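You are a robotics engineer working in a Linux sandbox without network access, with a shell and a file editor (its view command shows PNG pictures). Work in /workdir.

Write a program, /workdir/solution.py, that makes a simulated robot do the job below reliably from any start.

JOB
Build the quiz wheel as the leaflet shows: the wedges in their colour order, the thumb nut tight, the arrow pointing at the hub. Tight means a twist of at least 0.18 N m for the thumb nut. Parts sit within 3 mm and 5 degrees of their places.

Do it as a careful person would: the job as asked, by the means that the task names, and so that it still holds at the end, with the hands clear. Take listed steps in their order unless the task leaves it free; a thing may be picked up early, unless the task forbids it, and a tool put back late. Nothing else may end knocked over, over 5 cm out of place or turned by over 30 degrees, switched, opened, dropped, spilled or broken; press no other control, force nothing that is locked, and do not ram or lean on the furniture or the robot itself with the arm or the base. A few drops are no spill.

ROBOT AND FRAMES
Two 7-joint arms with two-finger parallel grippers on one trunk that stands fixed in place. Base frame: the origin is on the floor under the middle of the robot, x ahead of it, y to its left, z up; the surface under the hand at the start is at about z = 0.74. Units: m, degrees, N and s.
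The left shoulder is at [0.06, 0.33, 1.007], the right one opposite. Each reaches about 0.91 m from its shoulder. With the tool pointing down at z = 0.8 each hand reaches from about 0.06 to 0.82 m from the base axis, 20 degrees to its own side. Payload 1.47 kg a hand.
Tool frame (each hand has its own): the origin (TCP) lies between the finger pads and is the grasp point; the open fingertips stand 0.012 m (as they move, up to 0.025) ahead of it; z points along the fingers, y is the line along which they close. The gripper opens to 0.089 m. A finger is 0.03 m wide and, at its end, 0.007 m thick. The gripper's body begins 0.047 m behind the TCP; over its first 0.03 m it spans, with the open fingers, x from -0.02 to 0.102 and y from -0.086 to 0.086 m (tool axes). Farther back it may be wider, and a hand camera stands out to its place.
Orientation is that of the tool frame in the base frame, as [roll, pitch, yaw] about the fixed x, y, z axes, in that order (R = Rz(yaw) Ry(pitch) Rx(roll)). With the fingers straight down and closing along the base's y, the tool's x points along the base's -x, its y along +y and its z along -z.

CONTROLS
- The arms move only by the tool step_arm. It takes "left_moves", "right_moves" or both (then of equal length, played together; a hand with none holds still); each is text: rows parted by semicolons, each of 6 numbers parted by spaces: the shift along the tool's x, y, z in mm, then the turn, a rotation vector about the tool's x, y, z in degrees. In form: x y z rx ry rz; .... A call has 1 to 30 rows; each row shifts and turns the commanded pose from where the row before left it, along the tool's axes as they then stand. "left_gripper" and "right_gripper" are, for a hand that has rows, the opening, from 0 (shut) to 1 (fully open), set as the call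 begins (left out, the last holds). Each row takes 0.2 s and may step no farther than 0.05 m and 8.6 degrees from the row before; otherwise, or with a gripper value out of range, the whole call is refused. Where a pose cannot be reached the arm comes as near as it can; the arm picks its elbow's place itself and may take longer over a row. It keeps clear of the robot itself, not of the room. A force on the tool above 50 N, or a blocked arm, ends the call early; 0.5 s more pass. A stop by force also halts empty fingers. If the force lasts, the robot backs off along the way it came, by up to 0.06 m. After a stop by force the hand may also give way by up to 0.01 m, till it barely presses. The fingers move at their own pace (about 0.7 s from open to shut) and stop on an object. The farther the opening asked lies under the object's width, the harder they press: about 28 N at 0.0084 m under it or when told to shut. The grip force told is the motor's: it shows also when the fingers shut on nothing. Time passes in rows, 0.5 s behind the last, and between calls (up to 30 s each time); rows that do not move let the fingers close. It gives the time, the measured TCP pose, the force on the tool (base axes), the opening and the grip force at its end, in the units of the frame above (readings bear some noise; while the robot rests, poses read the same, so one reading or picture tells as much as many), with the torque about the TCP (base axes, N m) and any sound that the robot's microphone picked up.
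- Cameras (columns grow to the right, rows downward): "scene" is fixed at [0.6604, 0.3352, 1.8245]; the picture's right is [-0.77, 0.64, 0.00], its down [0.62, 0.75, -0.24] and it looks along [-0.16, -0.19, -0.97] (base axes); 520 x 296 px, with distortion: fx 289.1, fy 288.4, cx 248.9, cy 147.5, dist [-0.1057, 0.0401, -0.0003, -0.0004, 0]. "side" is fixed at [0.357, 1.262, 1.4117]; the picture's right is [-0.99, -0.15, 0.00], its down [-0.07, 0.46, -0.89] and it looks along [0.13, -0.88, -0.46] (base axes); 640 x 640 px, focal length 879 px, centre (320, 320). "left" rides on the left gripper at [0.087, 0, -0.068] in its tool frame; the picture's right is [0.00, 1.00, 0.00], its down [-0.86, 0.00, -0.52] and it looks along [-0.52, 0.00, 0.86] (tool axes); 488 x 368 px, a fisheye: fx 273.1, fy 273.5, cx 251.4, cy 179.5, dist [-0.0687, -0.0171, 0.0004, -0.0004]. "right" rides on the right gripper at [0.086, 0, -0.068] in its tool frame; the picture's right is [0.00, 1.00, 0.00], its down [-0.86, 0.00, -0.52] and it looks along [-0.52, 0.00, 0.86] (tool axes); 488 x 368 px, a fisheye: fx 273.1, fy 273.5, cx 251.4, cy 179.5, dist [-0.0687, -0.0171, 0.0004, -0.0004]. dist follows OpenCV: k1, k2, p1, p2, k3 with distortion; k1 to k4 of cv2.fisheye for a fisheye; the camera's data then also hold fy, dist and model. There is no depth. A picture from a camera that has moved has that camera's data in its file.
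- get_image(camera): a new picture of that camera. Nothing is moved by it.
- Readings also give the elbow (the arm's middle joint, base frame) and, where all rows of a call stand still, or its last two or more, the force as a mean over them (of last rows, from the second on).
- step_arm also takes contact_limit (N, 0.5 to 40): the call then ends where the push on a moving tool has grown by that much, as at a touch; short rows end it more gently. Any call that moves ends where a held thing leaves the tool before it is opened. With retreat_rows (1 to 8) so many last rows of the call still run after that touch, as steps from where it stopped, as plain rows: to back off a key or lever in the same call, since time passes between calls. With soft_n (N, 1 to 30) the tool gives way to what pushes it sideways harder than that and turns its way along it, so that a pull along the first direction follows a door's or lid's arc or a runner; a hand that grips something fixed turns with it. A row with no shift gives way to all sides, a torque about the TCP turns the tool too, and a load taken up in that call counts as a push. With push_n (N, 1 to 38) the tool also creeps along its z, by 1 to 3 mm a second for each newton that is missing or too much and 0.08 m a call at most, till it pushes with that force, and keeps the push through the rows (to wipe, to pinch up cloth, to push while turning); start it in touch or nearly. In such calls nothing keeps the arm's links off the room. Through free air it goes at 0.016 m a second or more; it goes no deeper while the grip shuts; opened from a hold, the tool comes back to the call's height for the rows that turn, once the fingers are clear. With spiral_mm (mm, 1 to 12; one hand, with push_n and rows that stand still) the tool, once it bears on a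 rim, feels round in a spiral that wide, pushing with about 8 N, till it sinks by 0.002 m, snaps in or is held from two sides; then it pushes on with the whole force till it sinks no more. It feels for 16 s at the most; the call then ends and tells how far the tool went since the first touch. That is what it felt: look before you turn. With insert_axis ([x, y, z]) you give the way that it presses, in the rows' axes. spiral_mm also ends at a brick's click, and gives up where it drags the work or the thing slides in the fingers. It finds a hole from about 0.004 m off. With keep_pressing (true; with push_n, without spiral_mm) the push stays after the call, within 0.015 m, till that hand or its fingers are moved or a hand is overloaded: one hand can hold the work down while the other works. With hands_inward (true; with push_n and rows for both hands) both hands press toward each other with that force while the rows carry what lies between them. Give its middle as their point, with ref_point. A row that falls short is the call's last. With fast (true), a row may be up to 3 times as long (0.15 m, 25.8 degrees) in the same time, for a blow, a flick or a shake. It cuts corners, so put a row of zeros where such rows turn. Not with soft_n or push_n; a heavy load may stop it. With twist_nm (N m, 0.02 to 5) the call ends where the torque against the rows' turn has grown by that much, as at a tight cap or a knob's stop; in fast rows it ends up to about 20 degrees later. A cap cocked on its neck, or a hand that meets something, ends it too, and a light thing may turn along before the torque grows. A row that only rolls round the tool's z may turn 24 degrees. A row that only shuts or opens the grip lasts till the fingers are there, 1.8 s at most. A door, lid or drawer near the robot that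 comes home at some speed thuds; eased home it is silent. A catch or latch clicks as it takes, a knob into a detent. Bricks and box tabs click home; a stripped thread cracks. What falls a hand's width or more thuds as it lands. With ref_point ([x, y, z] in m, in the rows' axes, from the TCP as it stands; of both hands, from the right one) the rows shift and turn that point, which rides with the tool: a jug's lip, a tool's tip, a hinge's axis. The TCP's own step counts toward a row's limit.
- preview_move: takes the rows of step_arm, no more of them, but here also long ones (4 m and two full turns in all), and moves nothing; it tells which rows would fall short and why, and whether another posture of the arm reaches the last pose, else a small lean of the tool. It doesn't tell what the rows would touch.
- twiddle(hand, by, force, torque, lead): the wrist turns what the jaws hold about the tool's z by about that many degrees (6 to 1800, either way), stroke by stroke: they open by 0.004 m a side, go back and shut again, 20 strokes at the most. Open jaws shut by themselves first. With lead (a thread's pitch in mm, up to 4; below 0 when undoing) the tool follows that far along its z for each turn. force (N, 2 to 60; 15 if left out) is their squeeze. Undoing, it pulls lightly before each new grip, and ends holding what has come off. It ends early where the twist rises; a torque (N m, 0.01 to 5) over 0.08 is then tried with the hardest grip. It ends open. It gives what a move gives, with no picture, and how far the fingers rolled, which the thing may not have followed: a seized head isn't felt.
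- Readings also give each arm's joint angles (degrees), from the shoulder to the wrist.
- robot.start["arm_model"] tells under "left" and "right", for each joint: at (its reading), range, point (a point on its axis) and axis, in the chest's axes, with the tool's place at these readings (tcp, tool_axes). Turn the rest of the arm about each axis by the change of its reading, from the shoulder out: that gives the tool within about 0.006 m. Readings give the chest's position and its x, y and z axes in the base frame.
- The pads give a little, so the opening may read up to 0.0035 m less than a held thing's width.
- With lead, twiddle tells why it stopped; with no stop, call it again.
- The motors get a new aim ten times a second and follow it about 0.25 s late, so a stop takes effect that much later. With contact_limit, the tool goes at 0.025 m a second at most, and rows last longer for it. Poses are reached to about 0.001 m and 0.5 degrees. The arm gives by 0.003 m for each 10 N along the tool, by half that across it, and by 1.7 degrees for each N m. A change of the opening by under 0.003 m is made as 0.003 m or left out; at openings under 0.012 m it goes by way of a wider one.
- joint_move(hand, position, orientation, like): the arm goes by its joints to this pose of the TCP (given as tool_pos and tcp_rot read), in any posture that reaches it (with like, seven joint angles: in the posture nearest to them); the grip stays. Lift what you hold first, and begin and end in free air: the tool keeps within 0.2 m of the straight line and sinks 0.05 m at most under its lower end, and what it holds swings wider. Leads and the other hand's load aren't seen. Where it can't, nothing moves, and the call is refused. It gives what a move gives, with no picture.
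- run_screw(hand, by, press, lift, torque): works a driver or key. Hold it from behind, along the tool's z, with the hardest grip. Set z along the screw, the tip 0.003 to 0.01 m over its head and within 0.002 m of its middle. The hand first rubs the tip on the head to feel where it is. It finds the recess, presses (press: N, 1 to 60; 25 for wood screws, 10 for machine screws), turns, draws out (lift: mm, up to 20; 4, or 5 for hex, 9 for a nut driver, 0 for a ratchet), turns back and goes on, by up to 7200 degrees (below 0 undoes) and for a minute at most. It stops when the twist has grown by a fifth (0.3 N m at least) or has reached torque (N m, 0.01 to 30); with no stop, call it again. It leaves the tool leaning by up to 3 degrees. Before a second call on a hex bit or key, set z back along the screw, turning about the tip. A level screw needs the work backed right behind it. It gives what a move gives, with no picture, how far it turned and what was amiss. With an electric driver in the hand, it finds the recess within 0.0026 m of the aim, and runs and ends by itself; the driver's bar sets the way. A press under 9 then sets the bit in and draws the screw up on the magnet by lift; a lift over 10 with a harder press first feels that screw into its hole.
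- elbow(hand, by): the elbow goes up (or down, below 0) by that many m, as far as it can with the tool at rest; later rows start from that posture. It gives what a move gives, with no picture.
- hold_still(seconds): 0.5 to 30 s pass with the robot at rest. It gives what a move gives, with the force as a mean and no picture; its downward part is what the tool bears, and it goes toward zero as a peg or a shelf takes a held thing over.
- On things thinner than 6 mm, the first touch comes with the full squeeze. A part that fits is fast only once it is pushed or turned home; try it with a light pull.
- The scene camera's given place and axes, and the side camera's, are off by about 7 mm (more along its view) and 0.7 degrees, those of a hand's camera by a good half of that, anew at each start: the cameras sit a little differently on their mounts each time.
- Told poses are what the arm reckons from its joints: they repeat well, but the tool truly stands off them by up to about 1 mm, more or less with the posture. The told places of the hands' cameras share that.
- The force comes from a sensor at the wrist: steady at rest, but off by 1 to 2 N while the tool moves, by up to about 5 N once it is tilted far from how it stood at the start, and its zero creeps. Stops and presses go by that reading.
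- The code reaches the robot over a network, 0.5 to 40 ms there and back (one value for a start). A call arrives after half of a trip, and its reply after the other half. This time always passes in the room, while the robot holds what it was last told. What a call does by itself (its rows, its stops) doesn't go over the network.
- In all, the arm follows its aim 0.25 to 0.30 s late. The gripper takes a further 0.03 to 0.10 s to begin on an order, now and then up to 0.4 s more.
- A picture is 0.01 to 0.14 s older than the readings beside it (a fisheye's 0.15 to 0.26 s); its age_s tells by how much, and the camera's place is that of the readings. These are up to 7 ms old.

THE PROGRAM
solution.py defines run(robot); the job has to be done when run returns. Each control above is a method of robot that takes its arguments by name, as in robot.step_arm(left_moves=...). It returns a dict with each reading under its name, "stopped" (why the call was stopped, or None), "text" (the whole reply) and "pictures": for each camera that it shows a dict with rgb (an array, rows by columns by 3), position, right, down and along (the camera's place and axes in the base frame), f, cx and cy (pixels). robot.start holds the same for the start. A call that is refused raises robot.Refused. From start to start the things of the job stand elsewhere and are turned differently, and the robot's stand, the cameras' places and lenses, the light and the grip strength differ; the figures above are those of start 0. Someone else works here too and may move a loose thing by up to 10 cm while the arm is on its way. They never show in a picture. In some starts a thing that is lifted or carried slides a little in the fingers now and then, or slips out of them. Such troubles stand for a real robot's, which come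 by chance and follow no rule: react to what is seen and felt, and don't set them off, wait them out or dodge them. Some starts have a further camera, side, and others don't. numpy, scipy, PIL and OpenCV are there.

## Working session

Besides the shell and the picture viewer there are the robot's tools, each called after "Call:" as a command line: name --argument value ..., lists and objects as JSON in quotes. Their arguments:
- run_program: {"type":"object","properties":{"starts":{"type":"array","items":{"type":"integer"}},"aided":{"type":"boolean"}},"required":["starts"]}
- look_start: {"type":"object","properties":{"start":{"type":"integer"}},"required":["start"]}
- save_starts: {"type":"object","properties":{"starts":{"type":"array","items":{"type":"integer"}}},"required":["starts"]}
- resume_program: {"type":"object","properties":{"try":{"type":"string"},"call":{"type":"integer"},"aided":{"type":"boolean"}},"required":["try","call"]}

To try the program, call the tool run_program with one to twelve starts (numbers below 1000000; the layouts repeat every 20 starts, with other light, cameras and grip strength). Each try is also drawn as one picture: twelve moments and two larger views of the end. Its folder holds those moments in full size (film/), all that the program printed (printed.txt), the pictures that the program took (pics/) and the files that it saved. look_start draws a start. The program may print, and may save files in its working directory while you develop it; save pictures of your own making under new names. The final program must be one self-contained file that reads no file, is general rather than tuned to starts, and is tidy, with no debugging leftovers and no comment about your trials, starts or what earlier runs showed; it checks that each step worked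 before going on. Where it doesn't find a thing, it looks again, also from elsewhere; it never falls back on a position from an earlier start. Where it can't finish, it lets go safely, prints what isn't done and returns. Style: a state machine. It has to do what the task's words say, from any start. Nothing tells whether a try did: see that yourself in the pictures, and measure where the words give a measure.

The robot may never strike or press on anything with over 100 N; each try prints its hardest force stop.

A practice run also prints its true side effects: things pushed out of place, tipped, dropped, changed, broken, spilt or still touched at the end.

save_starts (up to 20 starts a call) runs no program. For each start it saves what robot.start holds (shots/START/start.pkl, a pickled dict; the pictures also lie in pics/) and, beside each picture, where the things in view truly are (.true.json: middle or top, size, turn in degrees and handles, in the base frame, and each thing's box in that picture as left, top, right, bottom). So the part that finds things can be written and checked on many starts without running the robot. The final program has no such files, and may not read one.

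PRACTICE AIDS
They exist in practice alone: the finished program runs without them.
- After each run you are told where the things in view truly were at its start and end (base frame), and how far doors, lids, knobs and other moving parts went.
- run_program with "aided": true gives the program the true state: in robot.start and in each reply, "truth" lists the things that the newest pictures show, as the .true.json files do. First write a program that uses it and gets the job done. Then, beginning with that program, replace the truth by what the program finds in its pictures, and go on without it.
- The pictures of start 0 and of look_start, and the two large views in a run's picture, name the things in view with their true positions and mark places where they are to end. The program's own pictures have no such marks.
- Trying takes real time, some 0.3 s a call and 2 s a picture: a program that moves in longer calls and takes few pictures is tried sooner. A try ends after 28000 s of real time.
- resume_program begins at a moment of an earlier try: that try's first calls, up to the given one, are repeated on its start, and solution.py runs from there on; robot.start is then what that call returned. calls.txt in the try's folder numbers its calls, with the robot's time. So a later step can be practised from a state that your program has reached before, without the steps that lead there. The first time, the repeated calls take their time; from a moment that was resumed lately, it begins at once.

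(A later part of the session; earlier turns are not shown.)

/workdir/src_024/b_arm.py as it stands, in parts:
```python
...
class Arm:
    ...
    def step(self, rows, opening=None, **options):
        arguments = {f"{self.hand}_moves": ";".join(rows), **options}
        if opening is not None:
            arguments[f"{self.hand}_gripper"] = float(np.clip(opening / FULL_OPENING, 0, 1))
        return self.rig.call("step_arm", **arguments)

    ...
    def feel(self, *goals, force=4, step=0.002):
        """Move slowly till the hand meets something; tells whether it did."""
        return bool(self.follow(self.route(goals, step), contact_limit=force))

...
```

```bash
cd /workdir && f(){ grep -n -B$3 -A$4 "$2" runs/024_start$1/trace.txt | sed 's/array//g; s/step_arm //; s/contact_limit/cl/' | cut -c1-${5:-210}; echo; }; f 145 "SETBACK ARROW" 16 12; f 147 "SETBACK DISC" 5 5; f 150 "SETBACK ARROW" 9 0; f 152 "SETBACK WEDGES" 8 0;  f 155 "SETBACK ARROW" 6 0 420
```

```text
332-  measure_held call 557 cpu 0.6 (([-1.2, -0.1,  1.1]), ([ 0.4, -1.4, -1.6]), 0.012)
333-   look #99 left
334-   fit take arrow sup 0.92 n118 moved [-0.2  0.  -0.3] [ 0.1 -0.2 -0.3]
335-   call 561 left {'cl': 4} ->  [ 417.1 -101.6  920.2] F [-0.1, 0.9, -0.2] T [-0.11, -0.02, -0.03] w 0.042 t 1066.4
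336-  take call 562 cpu 0.1 ('arrow', 0.028, ([-0.5,  0. ,  0.7]))
337-  let_go arrow [ -18.8 -124.7   85.3] yaw 21.1 tilt 26.3 F [-1.4 -0.7  0. ] call 562
338-   look #100 left
339-   fit measure_held arrow sup 0.88 n114 moved [-1.5  0.3 -0.5] [-0.2 -0.3 -0.2]
340-  measure_held call 569 cpu 0.2 (([-1.7,  0.1,  1.2]), ([-0.2,  0.3,  0.2]), 0.028)
341-   fit follow_base group2 sup 0.84 n191 moved [-0.1 -0.2  0. ] [ 0.  0. -0.]
342-   call 571 left {'cl': 4} -> row 6 (left): touch [585.7 -25.2 843.3] F [-0.5, 1.1, -0.3] T [-0.01, 0.08, -0.01] w 0.028 t 1087.6
343-   call 576 left {'cl': 4} -> row 5 (left): touch [585.4 -25.1 843.3] F [-0.1, 0.8, -0.3] T [-0.03, 0.08, 0.0] w 0.028 t 1093.0
344-   call 581 left {'cl': 4} -> row 6 (left): touch [584.3 -24.5 840.2] F [1.1, 0.2, -0.5] T [-0.08, -0.05, 0.0] w 0.028 t 1098.5
345-   call 585 left {'cl': 4} -> row 11 (left): touch [585.5 -25.1 828.3] F [1.8, 0.3, 0.4] T [-0.09, -0.05, -0.01] w 0.028 t 1104.2
346-   call 589 left {'cl': 4} -> row 3 (left): touch [583.1 -25.5 843.2] F [1.3, 3.0, -0.3] T [0.19, -0.06, -0.01] w 0.028 t 1108.3
347-   call 592 left {'cl': 4} -> row 4 (left): touch [585.8 -23.5 844.9] F [0.5, 0.8, 0.4] T [-0.1, 0.03, 0.0] w 0.028 t 1111.6
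348:SETBACK ARROW the arrow does not go into its socket
349-   look #101 right
350-   fit follow_base group2 sup 0.89 n268 moved [0.1 0.5 0.1] [-0. -0.  0.]
351-  follow_wheel call 602 cpu 0.7 {0: '-6.7/0.5', 1: '-6.7/0.4', 2: '-7.5/1.3', 3: '-8.6/2.0', 4: '-8.5/0.5', 5: '-9.1/1.5', 6: '-8.3/1.4', 7: '-8.1/1.4'}
352-STATE ARROW call 602 t 1126.2
353-   look #102 left
354-   fit measure_held arrow sup 0.87 n123 moved [0.3 0.  0.5] [-0.2 -1.2  0.5]
355-  measure_held call 607 cpu 0.3 (([-0.2,  0.2,  1. ]), ([-0.3,  1.5, -0.3]), 0.028)
356-   fit follow_base group2 sup 0.88 n183 moved [-0.4 -0.3  0. ] [ 0.  0. -0.]
357-   call 611 left {'cl': 4} -> row 12 (left): touch [585.6 -24.9 828.2] F [0.1, 0.6, -0.2] T [-0.05, -0.02, -0.01] w 0.028 t 1147.4
358-   call 612 left {'push_n': 15} ->  [587.6 -25.6 827.7] F [-3.8, 2.9, 14.5] T [0.07, 0.28, 0.02] w 0.028 t 1149.0
359-  let_go arrow [123.9  -0.8 -16.7] yaw 179.9 tilt 0.3 F [-3.8  2.9 14.5] call 612
360-   SHORT call 614 left 1 from [588.1 -25.7 847.7] yaw -6.0 tilt 178.5 goal [588.1 -25.7 847.7] yaw -6.0 tilt 178.5 at [586.9 -24.9 836.5] yaw -6.0 tilt 178.4 joints [50.1, 43.4, -23.2, 79.2, 18.3, 62.6, 17.

282-  take call 464 cpu 0.1 ('disc', 0.0444, ([0.3, 0. , 0.6]))
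283-   look #86 right
284-   fit measure_held disc sup 0.81 n120 moved [-0.5  0.   0.5] [-0.2  1.9  1.8]
285-  measure_held call 469 cpu 0.2 (([-0.7, -0.5,  0.5]), ([ 0. , -1.7, -2. ]), 0.0444)
286-   fit follow_base group2 sup 0.48 n75 moved [ 1.  -0.2  0. ] [-0.  -0.  -0.1]
287:SETBACK DISC the base is not where it was
288-   look #87 left
289-   fit follow_base group2 sup 0.89 n256 moved [0.1 0.2 0. ] [0. 0. 0.]
290-  follow_wheel call 475 cpu 0.5 {0: '1.1/-0.7', 1: '1.4/-1.6', 2: '1.3/-0.8', 3: '-0.7/1.6', 4: '0.4/3.4', 5: '1.1/0.4', 6: '0.8/0.3', 7: '0.7/-0.1'}
291-STATE DISC call 475 t 757.5
292-   look #88 right

314-STATE ARROW call 511 t 966.3
315-   look #91 right
316-   look #92 right
317-  look_closely call 519 cpu 2.2 ('arrow', '[ 228.9 -269.9  747.2] yaw -124.2 tilt 71.3')
318-  plan_grip call 519 cpu 16.2 ('post', 'cost 3.5 lean 11 roll 122 open 19')
319-   look #93 right
320-   fit take arrow sup 0.89 n78 moved [ 0.8 -0.6 -0.1] [ 0.2  0.3 -0.2]
321-   call 524 right {'cl': 4} ->  [ 236.1 -276.2  767.9] F [-0.4, 0.4, 1.3] T [-0.02, 0.03, -0.01] w 0.0184 t 1008.1
322-  take SETBACK the fingers missed the arrow
323:SETBACK ARROW the fingers missed the arrow

162-   call 268 left {'cl': 4} -> row 15 (left): touch [302.5 236.3 783.4] F [0.0, -0.1, 0.5] T [-0.02, -0.04, 0.0] w 0.027 t 452.1
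163-  take call 269 cpu 0.1 ('green wedge', 0.0129, ([-0.3,  0. ,  0. ]))
164-   look #51 left
165-   fit measure_held green sup 1.00 n73 moved [-0.4  0.4 -1.1] [ 0.5 -0.2  0.2]
166-  measure_held call 274 cpu 0.0 (([-0.7,  0.6,  1.1]), ([-0. , -0.5, -0.2]), 0.0129)
167-   fit follow_base group2 sup 0.77 n204 moved [0.  1.3 0. ] [-0.  0.  0.]
168-   call 276 left {'cl': 4} -> row 29 (left): touch [329.4 -95.2 822.5] F [-1.0, -0.4, 1.5] T [-0.04, 0.0, 0.01] w 0.0129 t 470.8
169-   call 277 left {'cl': 4} -> row 4 (left): touch [329.2 -96.1 822.5] F [-0.5, -0.9, 1.7] T [-0.12, 0.08, -0.02] w 0.0129 t 472.2
170:SETBACK WEDGES the green wedge does not go into the dish

354-   look #100 left
355-   fit take arrow sup 0.89 n117 moved [-1.9  0.2 -0.3] [-0.   0.9 -0.8]
356-   call 586 left {'cl': 4} ->  [419.  -98.4 918. ] F [-0.1, 0.3, -0.5] T [-0.1, 0.0, 0.02] w 0.042 t 1094.7
357-  take call 587 cpu 0.1 ('arrow', 0.0279, ([-0. ,  0. ,  0.3]))
358-  let_go arrow [-117.3 -173.2  110.7] yaw 5.5 tilt 56.9 F [1.1 1.8 0.5] call 587
359-   SHORT call 591 left 29 from [427.2 -95.6 917.9] yaw -174.2 tilt 125.0 goal [669.1  -3.9 921.4] yaw -2.3 tilt 180.0 at [645.6 -12.7 921.3] yaw -17.9 tilt 174.9 joints [175.6, -73.7, -89.5, 57.6, -73.5, 94.9, 36.6] F [-1.0, 0.2, -0.2] left hand out of reach, approached as far as the arm can: row 27 (row 27: joint 1 at its end (1 is at the shoulder); short by 0.005 m and 4.0 degrees)
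360:SETBACK ARROW left hand: the arm fell short
```

```bash
cd /workdir && wc -l src/*.py && ls
```

```text
  154 src/a_geom.py
  204 src/b_arm.py
   95 src/c_view.py
  229 src/d_fit.py
   69 src/e_parts.py
  208 src/f_find.py
  135 src/g_plan.py
  121 src/h_bench.py
  468 src/i_skills.py
  267 src/j_job.py
 1950 total
__pycache__
build.sh
data.py
dev_collect.py
dev_hook.py
dev_resume.py
dev_run.py
dev_x.py
e.py
e1.py
ed.py
kin.py
lib.py
mkres.py
o9.txt
off.py
pics
runs
shots
sm.py
snap.py
solution.py
src
src_017
src_018
src_019
src_024
start0
t1.py
t10.py
t11.py
t12.py
t13.py
t14.py
t15.py
t16.py
t17.py
t18.py
t19.py
t2.py
t20.py
t21.py
t22.py
t23.py
t24.py
t25.py
t26.py
t27.py
t28.py
t29.py
t3.py
t30.py
t31.py
t32.py
t33.py
t34.py
t35.py
t36.py
t37.py
t38.py
t39.py
t4.py
t40.py
t41.py
t42.py
t43.py
t44.py
t45.py
t46.py
t47.py
t48.py
t5.py
t6.py
t7.py
t8.py
t9.py
tr.sh
v
vf.py
world.pkl
```

```bash
cd /workdir && cat src/j_job.py
```

```text
# ---------------------------------------------------------------- the job

class State(enum.Enum):
    SURVEY = "find the base and the parts"
    COLLAR = "put the collar on the axle"
    DISH = "put the dish on the axle"
    WEDGES = "lay the wedges in their colour order"
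    DISC = "put the hub disc on"
    NUT = "start the thumb nut on its thread"
    TIGHTEN = "tighten the thumb nut"
    ARROW = "stand the arrow in its socket"
    CHECK = "check the finished wheel"
    DONE = "done"


TRIES = 9                       # for each step
MOST_STEPS = 80                 # tries included
THREAD_PITCH = 1.25             # mm
REGRIP_COST = 12
TIGHT = 0.28                    # N m
NUT_SEAT = SHOULDER_HEIGHT + DISC_HEIGHT
ARROW_PLACE = Pose([SOCKET_DISTANCE, 0, -SOCKET_DEPTH], turn(Z, 180))


def on_axle(height):
    """The places of a round part on the axle, at every turn."""
    return [Pose(height * Z, turn(Z, yaw)) for yaw in range(0, 360, 20)]


class Job(Worker):
    """The leaflet's steps. Each does its work, checks it and gives the next state."""

    def survey(self):
        bench = self.bench
        bench.bases.clear()
        for arm in (self.left, self.right):
            arm.swing_to(self.rest_pose(arm))
        for arm in (self.right, self.left):
            self.rest(self.other(arm))
            self.learn_base(arm)
            if arm is self.right:
                bench.middle = bench.bases[arm](np.r_[BASE_OUTLINE.mean(0), -BASE_HEIGHT])
            self.overlook(self.search_spots(arm.side)[0],
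                          [part for part in self.parts.values() if part.is_wedge == (arm is self.left)])
            if bench.board:
                bench.middle[:2] = np.clip(bench.middle[:2], bench.board.p[:2] + [-0.04, 0.26],
                                           bench.board.p[:2] + [0.03, 0.32])
        return State.COLLAR

    def height_on_axle(self, arm, height, force):
        """How far above that height the topmost part on the axle stands, felt on both sides of the axle."""
        self.look_at_base(arm)
        return self.feel_top(arm, self.bench.bases[arm](height * Z), 0.019, force)

    def mount(self, name, seat, height, rim):
        """Slide a part down the axle, then press on it and feel that it is at its height.
        One that leaves the fingers right over the axle may well have fallen into place."""
        bench, part = self.bench, self.parts[name]
        arm = self.fetch_for(part, on_axle(seat))
        try:
            self.thread_on(arm, on_axle(seat), rim)
            self.let_go(arm)
        except Setback:
            if self.held[arm] or flat_distance(arm.tool.p, bench.bases[arm].p) > 0.015:
                raise
        bench.built[part] = Pose(seat * Z)
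        bench.fallen.pop(part, None)
        if abs(self.height_on_axle(arm, seat + height, 8)) > 0.003:
            del bench.built[part]
            bench.fallen[part] = bench.bases[arm](-BASE_HEIGHT * Z)
            raise Setback(f"the {name} is not seated")

    def collar(self):
        self.mount("collar", 0, COLLAR_HEIGHT, SHOULDER_HEIGHT)
        return State.DISH

    def dish(self):
        self.mount("dish", COLLAR_HEIGHT, HUB_HEIGHT, SHOULDER_HEIGHT)
        return State.WEDGES

    def slide_in(self, arm, slot):
        """A wedge goes in nose first over the dish's rim, up to the hub, then level and down."""
        def tool(out, up, dip):
            return self.tool_for(arm, slot @ Pose([out, 0, up], turn(Y, -dip)))

        arm.settle(tool(0.007, 0.016, 5))
        off = arm.aim.p - tool(0.007, 0.016, 5).p
        arm.feel(tool(0.007, 0.0075, 5).shifted(off), tool(-0.003, 0.0075, 5).shifted(off), step=0.0007)
        off = (arm.aim.p - tool(0, 0.0075, 5).p) * [1, 1, 0]
        arm.feel(tool(0, 0.002, 0).shifted(off), tool(0, -0.003, 0).shifted(off), step=0.0012)
        self.check_hold(arm)
        if self.held_place(arm).p[2] > slot.p[2] + 0.0035:
            raise Setback(f"the {self.held[arm].part.name} does not go into the dish")
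        arm.go(arm.aim.shifted(0.0022 * Z))
        self.let_go(arm, 0.035)

    def wedges(self):
        """Lay the next wedge, and see that it lies flat in its place."""
        bench = self.bench
        number = next((k for k in range(len(WEDGE_ORDER)) if k not in bench.wheel), None)
        if number is None:
            return State.CHECK if self.parts["disc"] in bench.built else State.DISC
        part, slot = self.parts[f"{WEDGE_ORDER[number]} wedge"], bench.slot(number)
        arm = self.fetch_for(part, [slot])
        self.hover(arm, slot, 0.02)
        self.slide_in(arm, slot)
        bench.wheel[number] = slot
        views = [arm.look(), self.look_at_base(arm)]
        if number not in bench.wheel:
            raise Setback(f"the {part.name} is not in its place")
        place = bench.wheel.pop(number)
        flat = bench.bases[arm] @ place
        fit = fit_shape(laid_wedge(number), flat, views, [0.002, 0.002, 0.002, 4, 4, 3],
                        (5, 3, 2, 2), bench.assembly(arm))
        if (part.shape.corners(fit.pose) - part.shape.corners(flat))[:, 2].max() > 0.0048:
            bench.loose[part].insert(0, fit.pose)
            raise Setback(f"the {part.name} does not lie flat in the dish")
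        bench.wheel[number] = place
        return State.WEDGES

    def disc(self):
        self.mount("disc", SHOULDER_HEIGHT, DISC_HEIGHT, STUD_HEIGHT)
        return State.NUT

    def roll_nut(self, arm, degrees, rows, **options):
        """Turn the hand about the axle, the way that tightens."""
        axis = arm.tool.inverse()(self.bench.bases[arm](STUD_HEIGHT * Z))
        stopped = arm.step([f"0 0 0 0 0 {degrees / rows:.3f}"] * rows,
                           ref_point=(axis * [1, 1, 0]).tolist(), **options)
        arm.resync()
        return stopped

    def nut(self):
        """Set the nut on the stud and turn it under a light push, till a light pull finds it caught."""
        part = self.parts["nut"]
        arm = self.fetch_for(part, on_axle(STUD_HEIGHT))
        place = self.aim_at(arm, on_axle(STUD_HEIGHT), STUD_HEIGHT)
        for shift in (0, 0.0015, -0.0015):
            arm.settle(self.tool_for(arm, place, 0.004) @ Pose(shift * X))
            arm.feel(arm.aim.shifted(-0.01 * Z), force=3, step=0.001)
            arm.press_down(4)
            self.roll_nut(arm, 120, 15, push_n=4)
            self.check_hold(arm)
            arm.go(arm.aim.shifted(0.0012 * Z))
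            if arm.feel(arm.aim.shifted(0.005 * Z), force=3.5, step=0.001):
                self.let_go(arm)
                self.bench.built[part] = Pose((STUD_HEIGHT - 0.002) * Z)
                return State.TIGHTEN
        raise Setback("the nut does not catch the thread")

    def tighten(self):
        """Run the nut down, try its twist with the hardest grip, and feel that it is at its height."""
        part, arm = self.parts["nut"], self.arm_at_base()
        rise = self.height_on_axle(arm, NUT_SEAT + NUT_HEIGHT, 3)
        if rise < -0.004:
            del self.bench.built[part]
            return State.NUT
        spot, grip = self.bench.bases[arm](NUT_SEAT * Z + rise * Z), part.grips[0]
        tool = Pose(spot + (0.007 + finger_tip(grip.width)) * Z, hand_axes(arm.bearing(spot)))
        arm.go(arm.aim.shifted(0.006 * Z))
        arm.set_opening(grip.opening)
        arm.settle(tool.shifted(0.016 * Z))
        arm.feel(arm.aim.shifted(-0.016 * Z))
        for _ in range(3):
            if self.rig.call("twiddle", hand=arm.hand, by=1440, lead=THREAD_PITCH, torque=TIGHT):
                break
        arm.resync()
        arm.set_opening(0)
        tight = "torque" in self.roll_nut(arm, 20, 8, twist_nm=TIGHT - 0.02)
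        arm.set_opening(grip.opening)
        arm.go(arm.aim.shifted(0.02 * Z))
        if not tight:
            raise Setback("the nut is not tight yet")
        if self.height_on_axle(arm, NUT_SEAT + NUT_HEIGHT, 3) > 0.003:
            raise Setback("the nut is tight before it is down on the hub disc")
        self.bench.built[part] = Pose(NUT_SEAT * Z)
        return State.ARROW

    def arrow(self):
        """The arrow goes in held by its head; one that lies is taken by its post and passed."""
        part = self.parts["arrow"]
        heads = {arm: {grip: self.placing(arm, grip, grip.in_hand, [ARROW_PLACE])[1]
                       for grip in part.grips if grip.kind == "head"} for arm in self.held}
        seconds = {self.other(arm): sorted(((grip.cost + cost, grip) for grip, cost in costs.items()),
                                           key=lambda pair: pair[0])[:4] for arm, costs in heads.items()}

        def sequel(arm, grip, in_hand=None):
            if grip.kind == "post":
                return min(self.passing(arm, grip, in_hand or grip.in_hand, seconds[arm])[1], REGRIP_COST)
            return min(heads[arm].get(grip, np.inf), REGRIP_COST)

        arm = self.fetch(part, sequel)
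        if sequel(arm, self.held[arm].grip, self.held[arm].pose) == REGRIP_COST:
            self.set_down(arm)
            raise Setback("the arrow had to be moved before it can be gripped well")
        if self.held[arm].grip.kind == "post":
            arm = self.pass_over(arm, seconds[arm])
        self.plug_in(arm, ARROW_PLACE)
        arm.press_down(15)
        self.check_hold(arm)
        self.let_go(arm)
        self.bench.built[part] = ARROW_PLACE
        return State.CHECK

    def check(self):
        """Look the finished wheel over, and go back to a step whose part is out of place."""
        part, arm = self.parts["arrow"], self.arm_at_base()
        self.look_at_base(arm)
        if len(self.bench.wheel) < len(WEDGE_ORDER):
            return State.WEDGES
        place = self.bench.bases[arm] @ ARROW_PLACE
        views = self.look_twice(arm, place(HEAD_BOTTOM * Z), NEAR, 50 * arm.side)
        others = [thing for thing in self.bench.assembly(arm) if thing[0] is not ARROW]
        fit = fit_shape(ARROW, place, views, loose(0.003, 4), others=others)
        astray = np.linalg.norm(fit.pose(HEAD_BOTTOM * Z) - place(HEAD_BOTTOM * Z))
        if fit.support < 0.6 or astray > 0.0045 or place.gap(fit.pose)[1] > 6:
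            del self.bench.built[part]
            self.bench.loose[part].insert(0, fit.pose)
            return State.ARROW
        return State.DONE

    def recover(self, setbacks):
        """Get the hands up and look at the base afresh. A part that keeps failing is laid down
        for a new grip."""
        for arm in self.held:
            arm.resync()
            arm.go(self.raised(arm, arm.aim))
        for arm, held in self.held.items():
            if held and setbacks % 3 == 0:
                self.set_down(arm)
        if len(self.bench.bases) == 2:
            arm = self.right if self.held[self.left] else self.left
            self.rest(self.other(arm))
            self.look_at_base(arm)

    def withdraw(self):
        """Lay down what the hands still hold, and take them clear of the work."""
        for arm in self.held:
            try:
                arm.resync()
                if self.held[arm]:
                    self.set_down(arm)
                self.rest(arm)
            except Setback as setback:
                print(f"The {arm.hand} hand could not withdraw: {setback}.")

    def work(self, state=State.SURVEY):
        setbacks = 0
        for _ in range(MOST_STEPS):
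            if state is State.DONE or setbacks == TRIES:
                break
            try:
                if setbacks:
                    self.recover(setbacks)
                state, setbacks = getattr(self, state.name.lower())(), 0
            except (Setback, ValueError) as setback:
                setbacks += 1
                print(f"Setback while trying to {state.value}: {setback}.")
        self.withdraw()
        undone = list(State)[list(State).index(state):-1]
        print("Not done: " + "; ".join(step.value for step in undone) if undone else "The wheel is built.")


def run(robot):
    Job(robot).work()
```

```bash
cd /workdir && cat src/i_skills.py
```

```text
# ---------------------------------------------------------------- looking

NEAR, FAR = 0.19, 0.36      # camera distances for a close look and for an overview
CLEAR = 0.8                 # the support that makes a second close look needless
HEADROOM = 0.10             # above the table, a hand and its load are clear of everything


class Observer:
    """Moves the hands about over the table and keeps the picture of it up to date."""

    def __init__(self, robot):
        self.rig = Rig(robot)
        self.left, self.right = Arm(self.rig, "left"), Arm(self.rig, "right")
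        self.bench = Bench()
        self.parts = catalogue(self.bench)
        self.held = {self.left: None, self.right: None}
        self.search_rolls = itertools.cycle((0, 45, -45))
        self.failed_grips = []

    def other(self, arm):
        return self.right if arm is self.left else self.left

    def check_hold(self, arm):
        held = self.held[arm]
        if held and arm.width < held.grip.width - 0.006:
            self.held[arm] = None
            self.bench.fallen[held.part] = np.r_[arm.tool.p[:2], self.bench.table]
            raise Setback(f"the {held.part.name} slipped out of the fingers")

    def raised(self, arm, pose):
        """The pose lifted, if need be, till hand and load are clear of all on the table."""
        points, held = hand_shape(0.012, 0.06).corners(Pose()), self.held[arm]
        if held:
            points = np.vstack([points, held.part.shape.corners(held.pose)])
        return pose.shifted(Z * max(0, self.bench.table + HEADROOM - pose(points)[:, 2].min()))

    def travel(self, arm, goal, opening=None):
        """Rise, go across and come down gently to goal; an opening is set once the hand is up."""
        clear, over = self.raised(arm, arm.aim), self.raised(arm, goal)
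        try:
            if clear.p[2] > arm.aim.p[2] + 0.002:
                arm.go(clear)
                self.check_hold(arm)
            arm.go(over, opening=opening)
            if over.p[2] > goal.p[2] and arm.feel(goal, force=6, step=0.005):
                raise Setback(f"something is in the {arm.hand} hand's way")
        finally:
            self.check_hold(arm)

    @staticmethod
    def rest_pose(arm):
        place = np.array([0.35, 0.44 * arm.side, 1.0])
        return Pose(place, hand_axes(arm.bearing(place)))

    def rest(self, arm):
        if arm.aim.gap(self.rest_pose(arm))[0] > 0.02:
            self.travel(arm, self.rest_pose(arm))
        if abs(arm.read("joint angles")[2]) > 45:
            arm.swing_to(self.rest_pose(arm))

    def arm_for(self, point):
        """The arm on that side of the table, with the other one out of its way."""
        arm = self.left if point[1] > 0 else self.right
        self.rest(self.other(arm))
        return arm

    def arm_at_base(self):
        return self.arm_for(self.bench.bases[self.right].p)

    def look_from(self, arm, spot, distance, roll=0.0, lean=20.0):
        self.travel(arm, arm.vantage(spot, distance, roll, lean),
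                    None if self.held[arm] else FULL_OPENING)
        return arm.look()

    def look_twice(self, arm, spot, distance, roll=0.0):
        """Two views of a spot, from places side by side."""
        aside = along(arm.bearing(spot) + roll + 90) * (0.03 + 0.1 * distance)
        return [self.look_from(arm, spot + side * aside, distance, roll) for side in (-1, 1)]

    def search_base(self, arm):
        """A view that shows the base, and the base's pose."""
        spots = [(0.48, 0.0), (0.40, 0.15), (0.40, -0.15), (0.60, 0.15), (0.60, -0.15)]
        for x, y in [base.p[:2] for base in self.bench.bases.values()][:1] + spots:
            view = self.look_from(arm, np.array([x, y, self.bench.table]), FAR)
            balance_colours(view)
            base = find_base(view, self.bench.table, self.bench.landmark())
            if base:
                return view, base
        raise Setback("the base is nowhere in view")

    def feel_top(self, arm, top, opening, force):
        """Press with the fingertips where a top should be; gives how much higher it is."""
        tool = Pose(top + finger_tip(opening) * Z, hand_axes(arm.bearing(top)))
        self.travel(arm, tool.shifted(0.035 * Z), opening)
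        if arm.feel(tool.shifted(-0.012 * Z), step=0.003):
            arm.press_down(force)
        return arm.tool.p[2] - tool.p[2]

    def learn_base(self, arm):
        """Find the base, feel its height, and learn the camera's mount from several views of it."""
        view, base = self.search_base(arm)
        corners = base(np.c_[rectangle(-0.07, 0.07, -0.05, 0.05), np.zeros(4)])
        nearest = corners[np.argmin(flat_distance(corners, arm.shoulder))]
        base = base.shifted(self.feel_top(arm, nearest, 0, 3) * Z)
        middle = base(np.r_[BASE_OUTLINE.mean(0), 0])
        views = [view] + [self.look_from(arm, middle, 0.26, roll * arm.side, lean)
                          for roll, lean in ((-110, -5), (0, 0), (60, 40), (110, 0))]
        base, support = calibrate(arm.camera, views, BASE, base)
        if support < 0.88 or any(base.gap(other)[0] > 0.005 or base.gap(other)[1] > 1.5
                                 for other in self.bench.bases.values()):
            raise Setback("the views of the base do not agree")
        self.bench.bases[arm], self.bench.table = base, base.p[2] - BASE_HEIGHT

    def load_of(self, arm):
        held = self.held[arm]
        return [(held.part.shape, arm.tool @ held.pose)] if held else []

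    def follow_base(self, arm, view, sure):
        """Bring the base's pose up to date from a view that shows enough of it."""
        on_it = [thing for thing in self.bench.assembly(arm) if thing[0] is not DISH]
        fit = track(self.bench.landmark(), [self.bench.bases[arm]], view, level(0.003, 0.0001, 2),
                    on_it + self.load_of(arm))
        if fit.count > 25:
            if fit.support < sure:
                raise Setback("the base is not where it was")
            self.bench.move_base(arm, fit.pose)

    def follow_wheel(self, arm, view):
        """See from above how the dish has spun, and where in it each wedge now lies. A wedge
        that is not in its place any more counts as loose again, unless a fallen part may hide it."""
        bench, base = self.bench, self.bench.bases[arm]
        patch = np.array([[x, y, WEDGE_HEIGHT] for x in (0.015, 0.038) for y in (-0.02, -0.01, 0.01, 0.02)])

        def agreement(number, place):
            return view.sample(f"faint {WEDGE_ORDER[number]}", view.project((base @ place)(patch))).mean()

        spun = max((Pose(R=turn(Z, yaw)) for yaw in range(-180, 180, 3)), key=lambda spun: sum(
            agreement(number, spun @ place) for number, place in bench.wheel.items()) - abs(spun.yaw) / 200)
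        bench.wheel = {number: spun @ place for number, place in bench.wheel.items()}
        for number, place in list(bench.wheel.items()):
            del bench.wheel[number]
            fit = track(laid_wedge(number), [base @ place], view, level(0.002, 0.0001, 3), bench.assembly(arm))
            seen = (base.inverse() @ fit.pose).levelled()
            if fit.support > 0.5 and flat_distance(seen(-KNOB_RADIUS * X), np.zeros(3)) < 0.005:
                bench.wheel[number] = seen
            elif bench.fallen or fit.support <= 0.5 and agreement(number, place) > 0.8:
                bench.wheel[number] = place
            else:
                bench.loose[self.parts[f"{WEDGE_ORDER[number]} wedge"]].insert(0, fit.pose)

    def look_at_base(self, arm):
        """A view from above, by which the base is brought up to date even if it was moved."""
        view = self.look_from(arm, self.bench.bases[arm].p, 0.24)
        try:
            self.follow_base(arm, view, 0.65 if self.bench.fallen else 0.75)
        except Setback:
            self.bench.move_base(arm, self.search_base(arm)[1])
            view = self.look_from(arm, self.bench.bases[arm].p, 0.24)
            self.follow_base(arm, view, 0.6)
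        self.follow_wheel(arm, view)
        return view

    def note_parts(self, arm, views, parts):
        """Enter where two views show these parts, newcomers first, and strike them where they
        no longer do."""
        for part in parts:
            known = self.bench.loose.get(part, [])
            found = [fit.pose for fit in part.find(views)
                     if not self.bench.is_built(arm, part, fit.pose)][:3]
            found.sort(key=lambda new: any(flat_distance(pose.p, new.p) < 0.01 for pose in known))
            unseen = [pose for pose in known
                      if not all(view.sees(pose.p[None], 40)[0] for view in views)
                      and all(flat_distance(pose.p, new.p) > 0.03 for new in found)]
            self.bench.loose[part] = found + unseen

    def overlook(self, spot, parts, roll=0.0):
        arm = self.arm_for(spot)
        views = self.look_twice(arm, spot, FAR, roll * arm.side)
        board = arm is self.right and find_board(views, self.bench.table)
        if board and board.p[1] < self.bench.middle[1]:
            self.bench.board = board
        self.note_parts(arm, views, parts)

    def search_spots(self, side):
        """Places to look over, beginning beside the base on the given side."""
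        offsets = [(-0.06, 0.29), (-0.10, 0.12), (-0.12, 0.44), (0.08, 0.42), (0.08, 0.1), (-0.06, -0.2)]
        return [self.bench.middle + [dx, side * dy, 0] for dx, dy in offsets]

    def review(self, views, shape, found):
        """Correct or strike what was noted around a part that close views have just shown."""
        for part, poses in self.bench.loose.items():
            for pose in [pose for pose in poses if flat_distance(pose.p, found.p) < 0.12]:
                if flat_distance(pose.p, found.p) < 0.02:
                    poses.remove(pose)
                    continue
                fit = fit_shape(part.shape, pose, views, loose(0.01, 10), (12, 8, 5, 3, 2, 2),
                                self.bench.holder() + [(shape, found)])
                if fit.count > 40:
                    pose.p, pose.R = fit.pose.p, fit.pose.R
                    if fit.support < part.sure - 0.1 or flat_distance(pose.p, found.p) < 0.02:
                        poses.remove(pose)
                elif flat_distance(pose.p, found.p) < 0.05:
                    poses.remove(pose)

    def look_closely(self, part, hint):
        """The arm for a part near the hint, and the part's pose; None if it is not there.
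        The hand looks again, from other sides, till the whole part shows clearly."""
        arm, misses, good_views = self.arm_for(hint.p), 0, []
        for roll in (0, 60, -60, 0):
            spot = part.shape.corners(hint).mean(0)
            spot[2] = np.clip(spot[2], self.bench.table + 0.015, self.bench.table + 0.06)
            views = self.look_twice(arm, spot, NEAR + 0.07 * (part.shape is DISH), roll * arm.side)
            fits = [fit for fit in part.find(views) if not self.bench.is_built(arm, part, fit.pose)]
            misses += not fits
            if misses == 2:
                break
            if not fits:
                continue
            fit = min(fits, key=lambda fit: flat_distance(fit.pose.p, hint.p) - 0.4 * fit.support)
            corners, hint = part.shape.corners(fit.pose), fit.pose
            if (flat_distance(corners.mean(0), spot) > 0.04
                    or any(view.sees(corners).mean() < 0.85 for view in views)):
                continue
            good_views = good_views[-2:] + views
            if len(good_views) > 2 and fit.support < CLEAR:
                around = self.bench.holder() + [(part.shape, other.pose) for other in fits if other is not fit]
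                fit = fit_shape(part.shape, hint, good_views, loose(0.003, 6), (4, 3, 2, 2), around)
            if fit.support > (CLEAR if len(good_views) == 2 else part.sure):
                pose = self.bench.grounded(part.shape, fit.pose)
                self.review(views, part.shape, pose)
                self.bench.loose[part].insert(0, pose)
                return arm, pose
        return None

    def locate(self, part):
        """Look closely where the part fell or was seen; failing that, search the table for it."""
        roll = next(self.search_rolls)
        for spot in [self.bench.fallen.get(part)] + self.search_spots(1 if part.is_wedge else -1):
            if spot is not None:
                self.overlook(spot, [part], roll)
            while self.bench.loose.get(part):
                found = self.look_closely(part, self.bench.loose[part].pop(0))
                if found:
                    return found
        part.sure = max(0.55, part.sure - 0.06)
        raise Setback(f"the {part.name} is nowhere in view")


# ---------------------------------------------------------------- taking and putting

class Worker(Observer):
    """Takes parts, passes them from hand to hand and puts them in place."""

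    def placing(self, arm, grip, in_hand, places):
        """The easiest of the part's possible places, given relative to the base, and its cost."""
        base, back = self.bench.bases[arm], in_hand.inverse()

        def further(place):
            tool = base @ place @ back
            reach = all(arm.posture(pose) is not None for pose in (tool, tool.shifted(0.06 * Z)))
            return crowding(grip.hand, tool, self.bench.fixtures()) if reach else np.inf

        return cheapest([(strain(arm, base @ place @ back), place) for place in places], further, 6)

    def passing(self, giver, grip, in_hand, seconds):
        """Where to hold a part up, and which of the (cost, grip) pairs the other hand then
        uses. The hands meet in a V."""
        taker, giving = self.other(giver), in_hand.inverse()
        spot = np.array([0.42, 0.1 * giver.side, self.bench.table + 0.18])
        options = []
        for cost, second in seconds:
            cost += crowding(second.hand, second.tool, [(grip.hand, giving)], margin=0.004)
            across, up = unit(np.array([[1, -1], [-1, -1]]) @ [giving.R[:, 2], second.tool.R[:, 2]])
            for yaw, tilt in itertools.product(range(-45, 46, 15), range(-30, 31, 10)):
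                axes = turn(Z, 90 * taker.side + yaw) @ turn(Y, tilt) @ [across, np.cross(up, across), up]
                pose = Pose(spot - axes @ second.tool.p, axes)
                options.append((cost + (yaw / 45) ** 2 + strain(giver, pose @ giving)
                                + strain(taker, pose @ second.tool), (pose, second)))

        def further(option):
            ends = ((giver, option[0] @ giving), (taker, option[0] @ option[1].tool))
            cost = 0.0
            for (arm, tool), back in itertools.product(ends, (0, 0.08)):
                joints = arm.posture(tool @ Pose(-back * Z))
                if joints is None:
                    return np.inf
                cost += ramp(joints[5], 35, 15)
            return cost

        return cheapest(options, further, 8)

    def plan_grip(self, arm, part, pose, sequel):
        """The best grip on a part; sequel(grip) is the cost of what follows with that grip. Where
        the parts noted around it leave no way, the fingers will have to feel whether they are there."""
        def further(obstacles, grip):
            tool = pose @ grip.tool
            cost = crowding(grip.hand, tool, obstacles)
            if (cost == np.inf or grip.fouls(part.shape)
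                    or any(arm.posture(tool.shifted(rise * Z)) is None for rise in (0, 0.08))):
                return np.inf
            failures = sum(np.linalg.norm(tool.p - other.p) < 0.01 and abs(tool.R[:, 1] @ other.R[:, 1]) > 0.9
                           for other in self.failed_grips)
            return cost + 4 * failures + sequel(grip)

        options = [(grip.cost + strain(arm, pose @ grip.tool), grip) for grip in part.grips
                   if (pose.R @ grip.tool.R)[2, 2] < -0.5]
        for around in (self.bench.lying(skip=pose), []):
            grip, _ = cheapest(options, functools.partial(further, self.bench.obstacles(arm) + around))
            if grip:
                return grip
        raise Setback(f"there is no way to grip the {part.name} as it lies")

    def take(self, arm, part, pose, grip, others):
        """Grip a part, after a last look at it from just behind the grip."""
        self.travel(arm, pose @ grip.tool @ Pose(-0.035 * Z), grip.opening)
        fit = fit_shape(part.shape, pose, [arm.look()], [0.002, 0.002, 0.0005, 1, 1, 3], (5, 3, 2, 2),
                        others)
        if fit.count > 25 and fit.support < 0.45:
            raise Setback(f"the {part.name} is not where it was")
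        tool = fit.pose @ grip.tool
        touched = arm.feel(tool @ Pose(2 * grip.sink * Z), step=0.003)
        short = -(tool.inverse() @ arm.tool).p[2]
        if touched and short > 0.003:
            raise Setback(f"something is in the fingers' way at the {part.name}")
        arm.set_opening(0)
        if not -0.0045 < arm.width - grip.width < 0.003:
            arm.set_opening(grip.opening)
            raise Setback(f"the fingers missed the {part.name}")
        self.held[arm] = held = Held(part, grip, pose)
        off = (arm.tool.inverse() @ tool).p
        held.pose = held.pose.shifted(off * [1, 0, not grip.sink])

    def fetch(self, part, sequel):
        """The arm that holds the part, after finding and taking it if none does."""
        for arm, held in self.held.items():
            if held and held.part is part:
                self.rest(self.other(arm))
                return arm
        arm, pose = self.locate(part)
        grip = self.plan_grip(arm, part, pose, functools.partial(sequel, arm))
        self.failed_grips.append(pose @ grip.tool)
        self.take(arm, part, pose, grip, self.bench.holder() + self.bench.lying(skip=pose))
        self.failed_grips.pop()
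        self.bench.fallen.pop(part, None)
        self.bench.loose[part].remove(pose)
        return arm

    def fetch_for(self, part, places):
        return self.fetch(part, lambda arm, grip: self.placing(arm, grip, grip.in_hand, places)[1])

    def pass_over(self, giver, seconds):
        """Hand the held part to the other hand, which takes it by one of the given grips."""
        taker, held = self.other(giver), self.held[giver]
        plan, _ = self.passing(giver, held.grip, held.pose, seconds)
        if plan is None:
            raise Setback(f"the {held.part.name} cannot be passed as it is held")
        pose, grip = plan
        planned = held.pose
        self.travel(giver, pose @ planned.inverse())
        self.travel(taker, pose @ grip.tool @ Pose(-0.08 * Z), grip.opening)
        if not self.measure_held(giver, taker.look()) or planned.gap(held.pose)[1] > 8:
            raise Setback(f"the {held.part.name} has shifted in the fingers")
        self.take(taker, held.part, giver.tool @ held.pose, grip, held.fingers(giver.tool))
        self.let_go(giver, 0.08)
        self.rest(giver)
        return taker

    def measure_held(self, arm, view):
        """See, with either hand's camera, how the part really sits in the fingers; it may have
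        slid or swung between the pads. Tells whether it showed well enough."""
        self.check_hold(arm)
        held, tool = self.held[arm], arm.tool
        pads = tool @ Pose((finger_tip(held.grip.width) - 0.008) * Z)
        place = pads.inverse() @ tool @ held.pose
        slide = 0.002 if held.part.shape is ARROW else 0.001
        if view.camera is arm.camera:
            shape, aside, swing, fingers = held.part.as_held, 0.0003, 12, []
        else:
            shape, aside, swing, fingers = held.part.shape, slide, 60, held.fingers(tool)
        guesses = [pads @ Pose(R=turn(Y, angle)) for angle in sorted(range(-swing, swing + 1, 12), key=abs)]
        fit = track(Group([(shape, place)]), guesses, view, [slide, aside, slide, 0.4, 2, 3], fingers, tool.R)
        shows = fit.count > 45 and fit.support > 0.5
        if shows:
            held.pose = tool.inverse() @ fit.pose @ place
        return shows

    def tool_for(self, arm, place, rise=0.0):
        """The tool pose that holds the part so far above a place on the base."""
        return (self.bench.bases[arm] @ place).shifted(rise * Z) @ self.held[arm].pose.inverse()

    def held_place(self, arm):
        return self.bench.bases[arm].inverse() @ arm.tool @ self.held[arm].pose

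    def hover(self, arm, place, rise):
        """Carry the part over its place, and look at both."""
        self.travel(arm, self.tool_for(arm, place, rise))
        view = arm.look()
        self.measure_held(arm, view)
        self.follow_base(arm, view, 0.5)

    def aim_at(self, arm, places, height):
        """Bring the held part to just above that height, over the easiest of its places."""
        held = self.held[arm]
        place, _ = self.placing(arm, held.grip, held.pose, places)
        if place is None:
            raise Setback(f"the place for the {held.part.name} is out of reach")
        self.hover(arm, place, height - place.p[2] + 0.015)
        arm.settle(self.tool_for(arm, place, height - place.p[2] + 0.004))
        return place

    def lower(self, arm, place, force):
        """Lower the held part toward its place till it bears; gives its height over the base."""
        arm.feel(arm.aim.shifted((place.p[2] - 0.003 - self.held_place(arm).p[2]) * Z), force=force)
        self.check_hold(arm)
        return self.held_place(arm).p[2]

    def thread_on(self, arm, places, rim):
        """Lower a ring over the axle. If it stays caught on a rim under a push, feel round for the hole."""
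        place = self.aim_at(arm, places, STUD_HEIGHT)
        for _ in range(4):
            if self.lower(arm, place, 5) < rim - 0.006:
                return
            arm.press_down(8)
            if self.held_place(arm).p[2] > rim - 0.003:
                arm.press_down(10, spiral_mm=5)
        raise Setback(f"the {self.held[arm].part.name} does not go onto the axle")

    def plug_in(self, arm, place):
        """Lower the arrow's post into the socket. Where it lands on the base instead, the touch
        tells how far along its line of sight the camera misjudged the post's foot."""
        held = self.held[arm]
        self.aim_at(arm, [place], 0)
        for dx, dy in ((0, 0), (0.0015, 0), (-0.0015, 0), (0, 0.0015), (0, -0.0015), (0, 0)):
            height = self.lower(arm, place, 4)
            if height < place.p[2] + 0.004:
                return
            if abs(height) < 0.004:
                ray = held.pose.p - CAMERA_PLACE
                held.pose = held.pose.shifted(-ray * height / (arm.tool.R @ ray)[2])
            arm.go(arm.aim.shifted((0.004 - self.held_place(arm).p[2]) * Z))
            arm.settle(self.tool_for(arm, place @ Pose([dx, dy, 0]), 0.004 - place.p[2]))
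        raise Setback("the arrow does not go into its socket")

    def let_go(self, arm, back=0.02):
        arm.set_opening(self.held[arm].grip.opening)
        self.held[arm] = None
        arm.go(arm.aim @ Pose(-back * Z))

    def set_down(self, arm):
        """Lay the held part down gently where it was taken from. The arrow goes to the middle
        of the emptied board on this arm's side, with its foot away from the arm."""
        held = self.held[arm]
        pose = held.origin
        if held.part.shape is ARROW:
            spot = self.search_spots(arm.side)[0] + BOARD_HEIGHT * Z
            poses = [Pose(spot, hand_axes(yaw) @ held.pose.R) @ Pose(-ARROW_HEIGHT / 2 * Z)
                     for yaw in range(0, 360, 20)]
            pose = min(poses, key=lambda pose: 3 * strain(arm, pose @ held.pose.inverse())
                       + pose.R[:, 2] @ along(arm.bearing(spot)))
            pose = pose.shifted((spot[2] - ARROW.corners(pose)[:, 2].min()) * Z)
        tool = pose @ held.pose.inverse()
        self.travel(arm, self.raised(arm, tool))
        arm.feel(tool.shifted(-0.03 * Z), step=0.004)
        self.check_hold(arm)
        self.bench.loose[held.part].insert(0, arm.tool @ held.pose)
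        self.let_go(arm)
```

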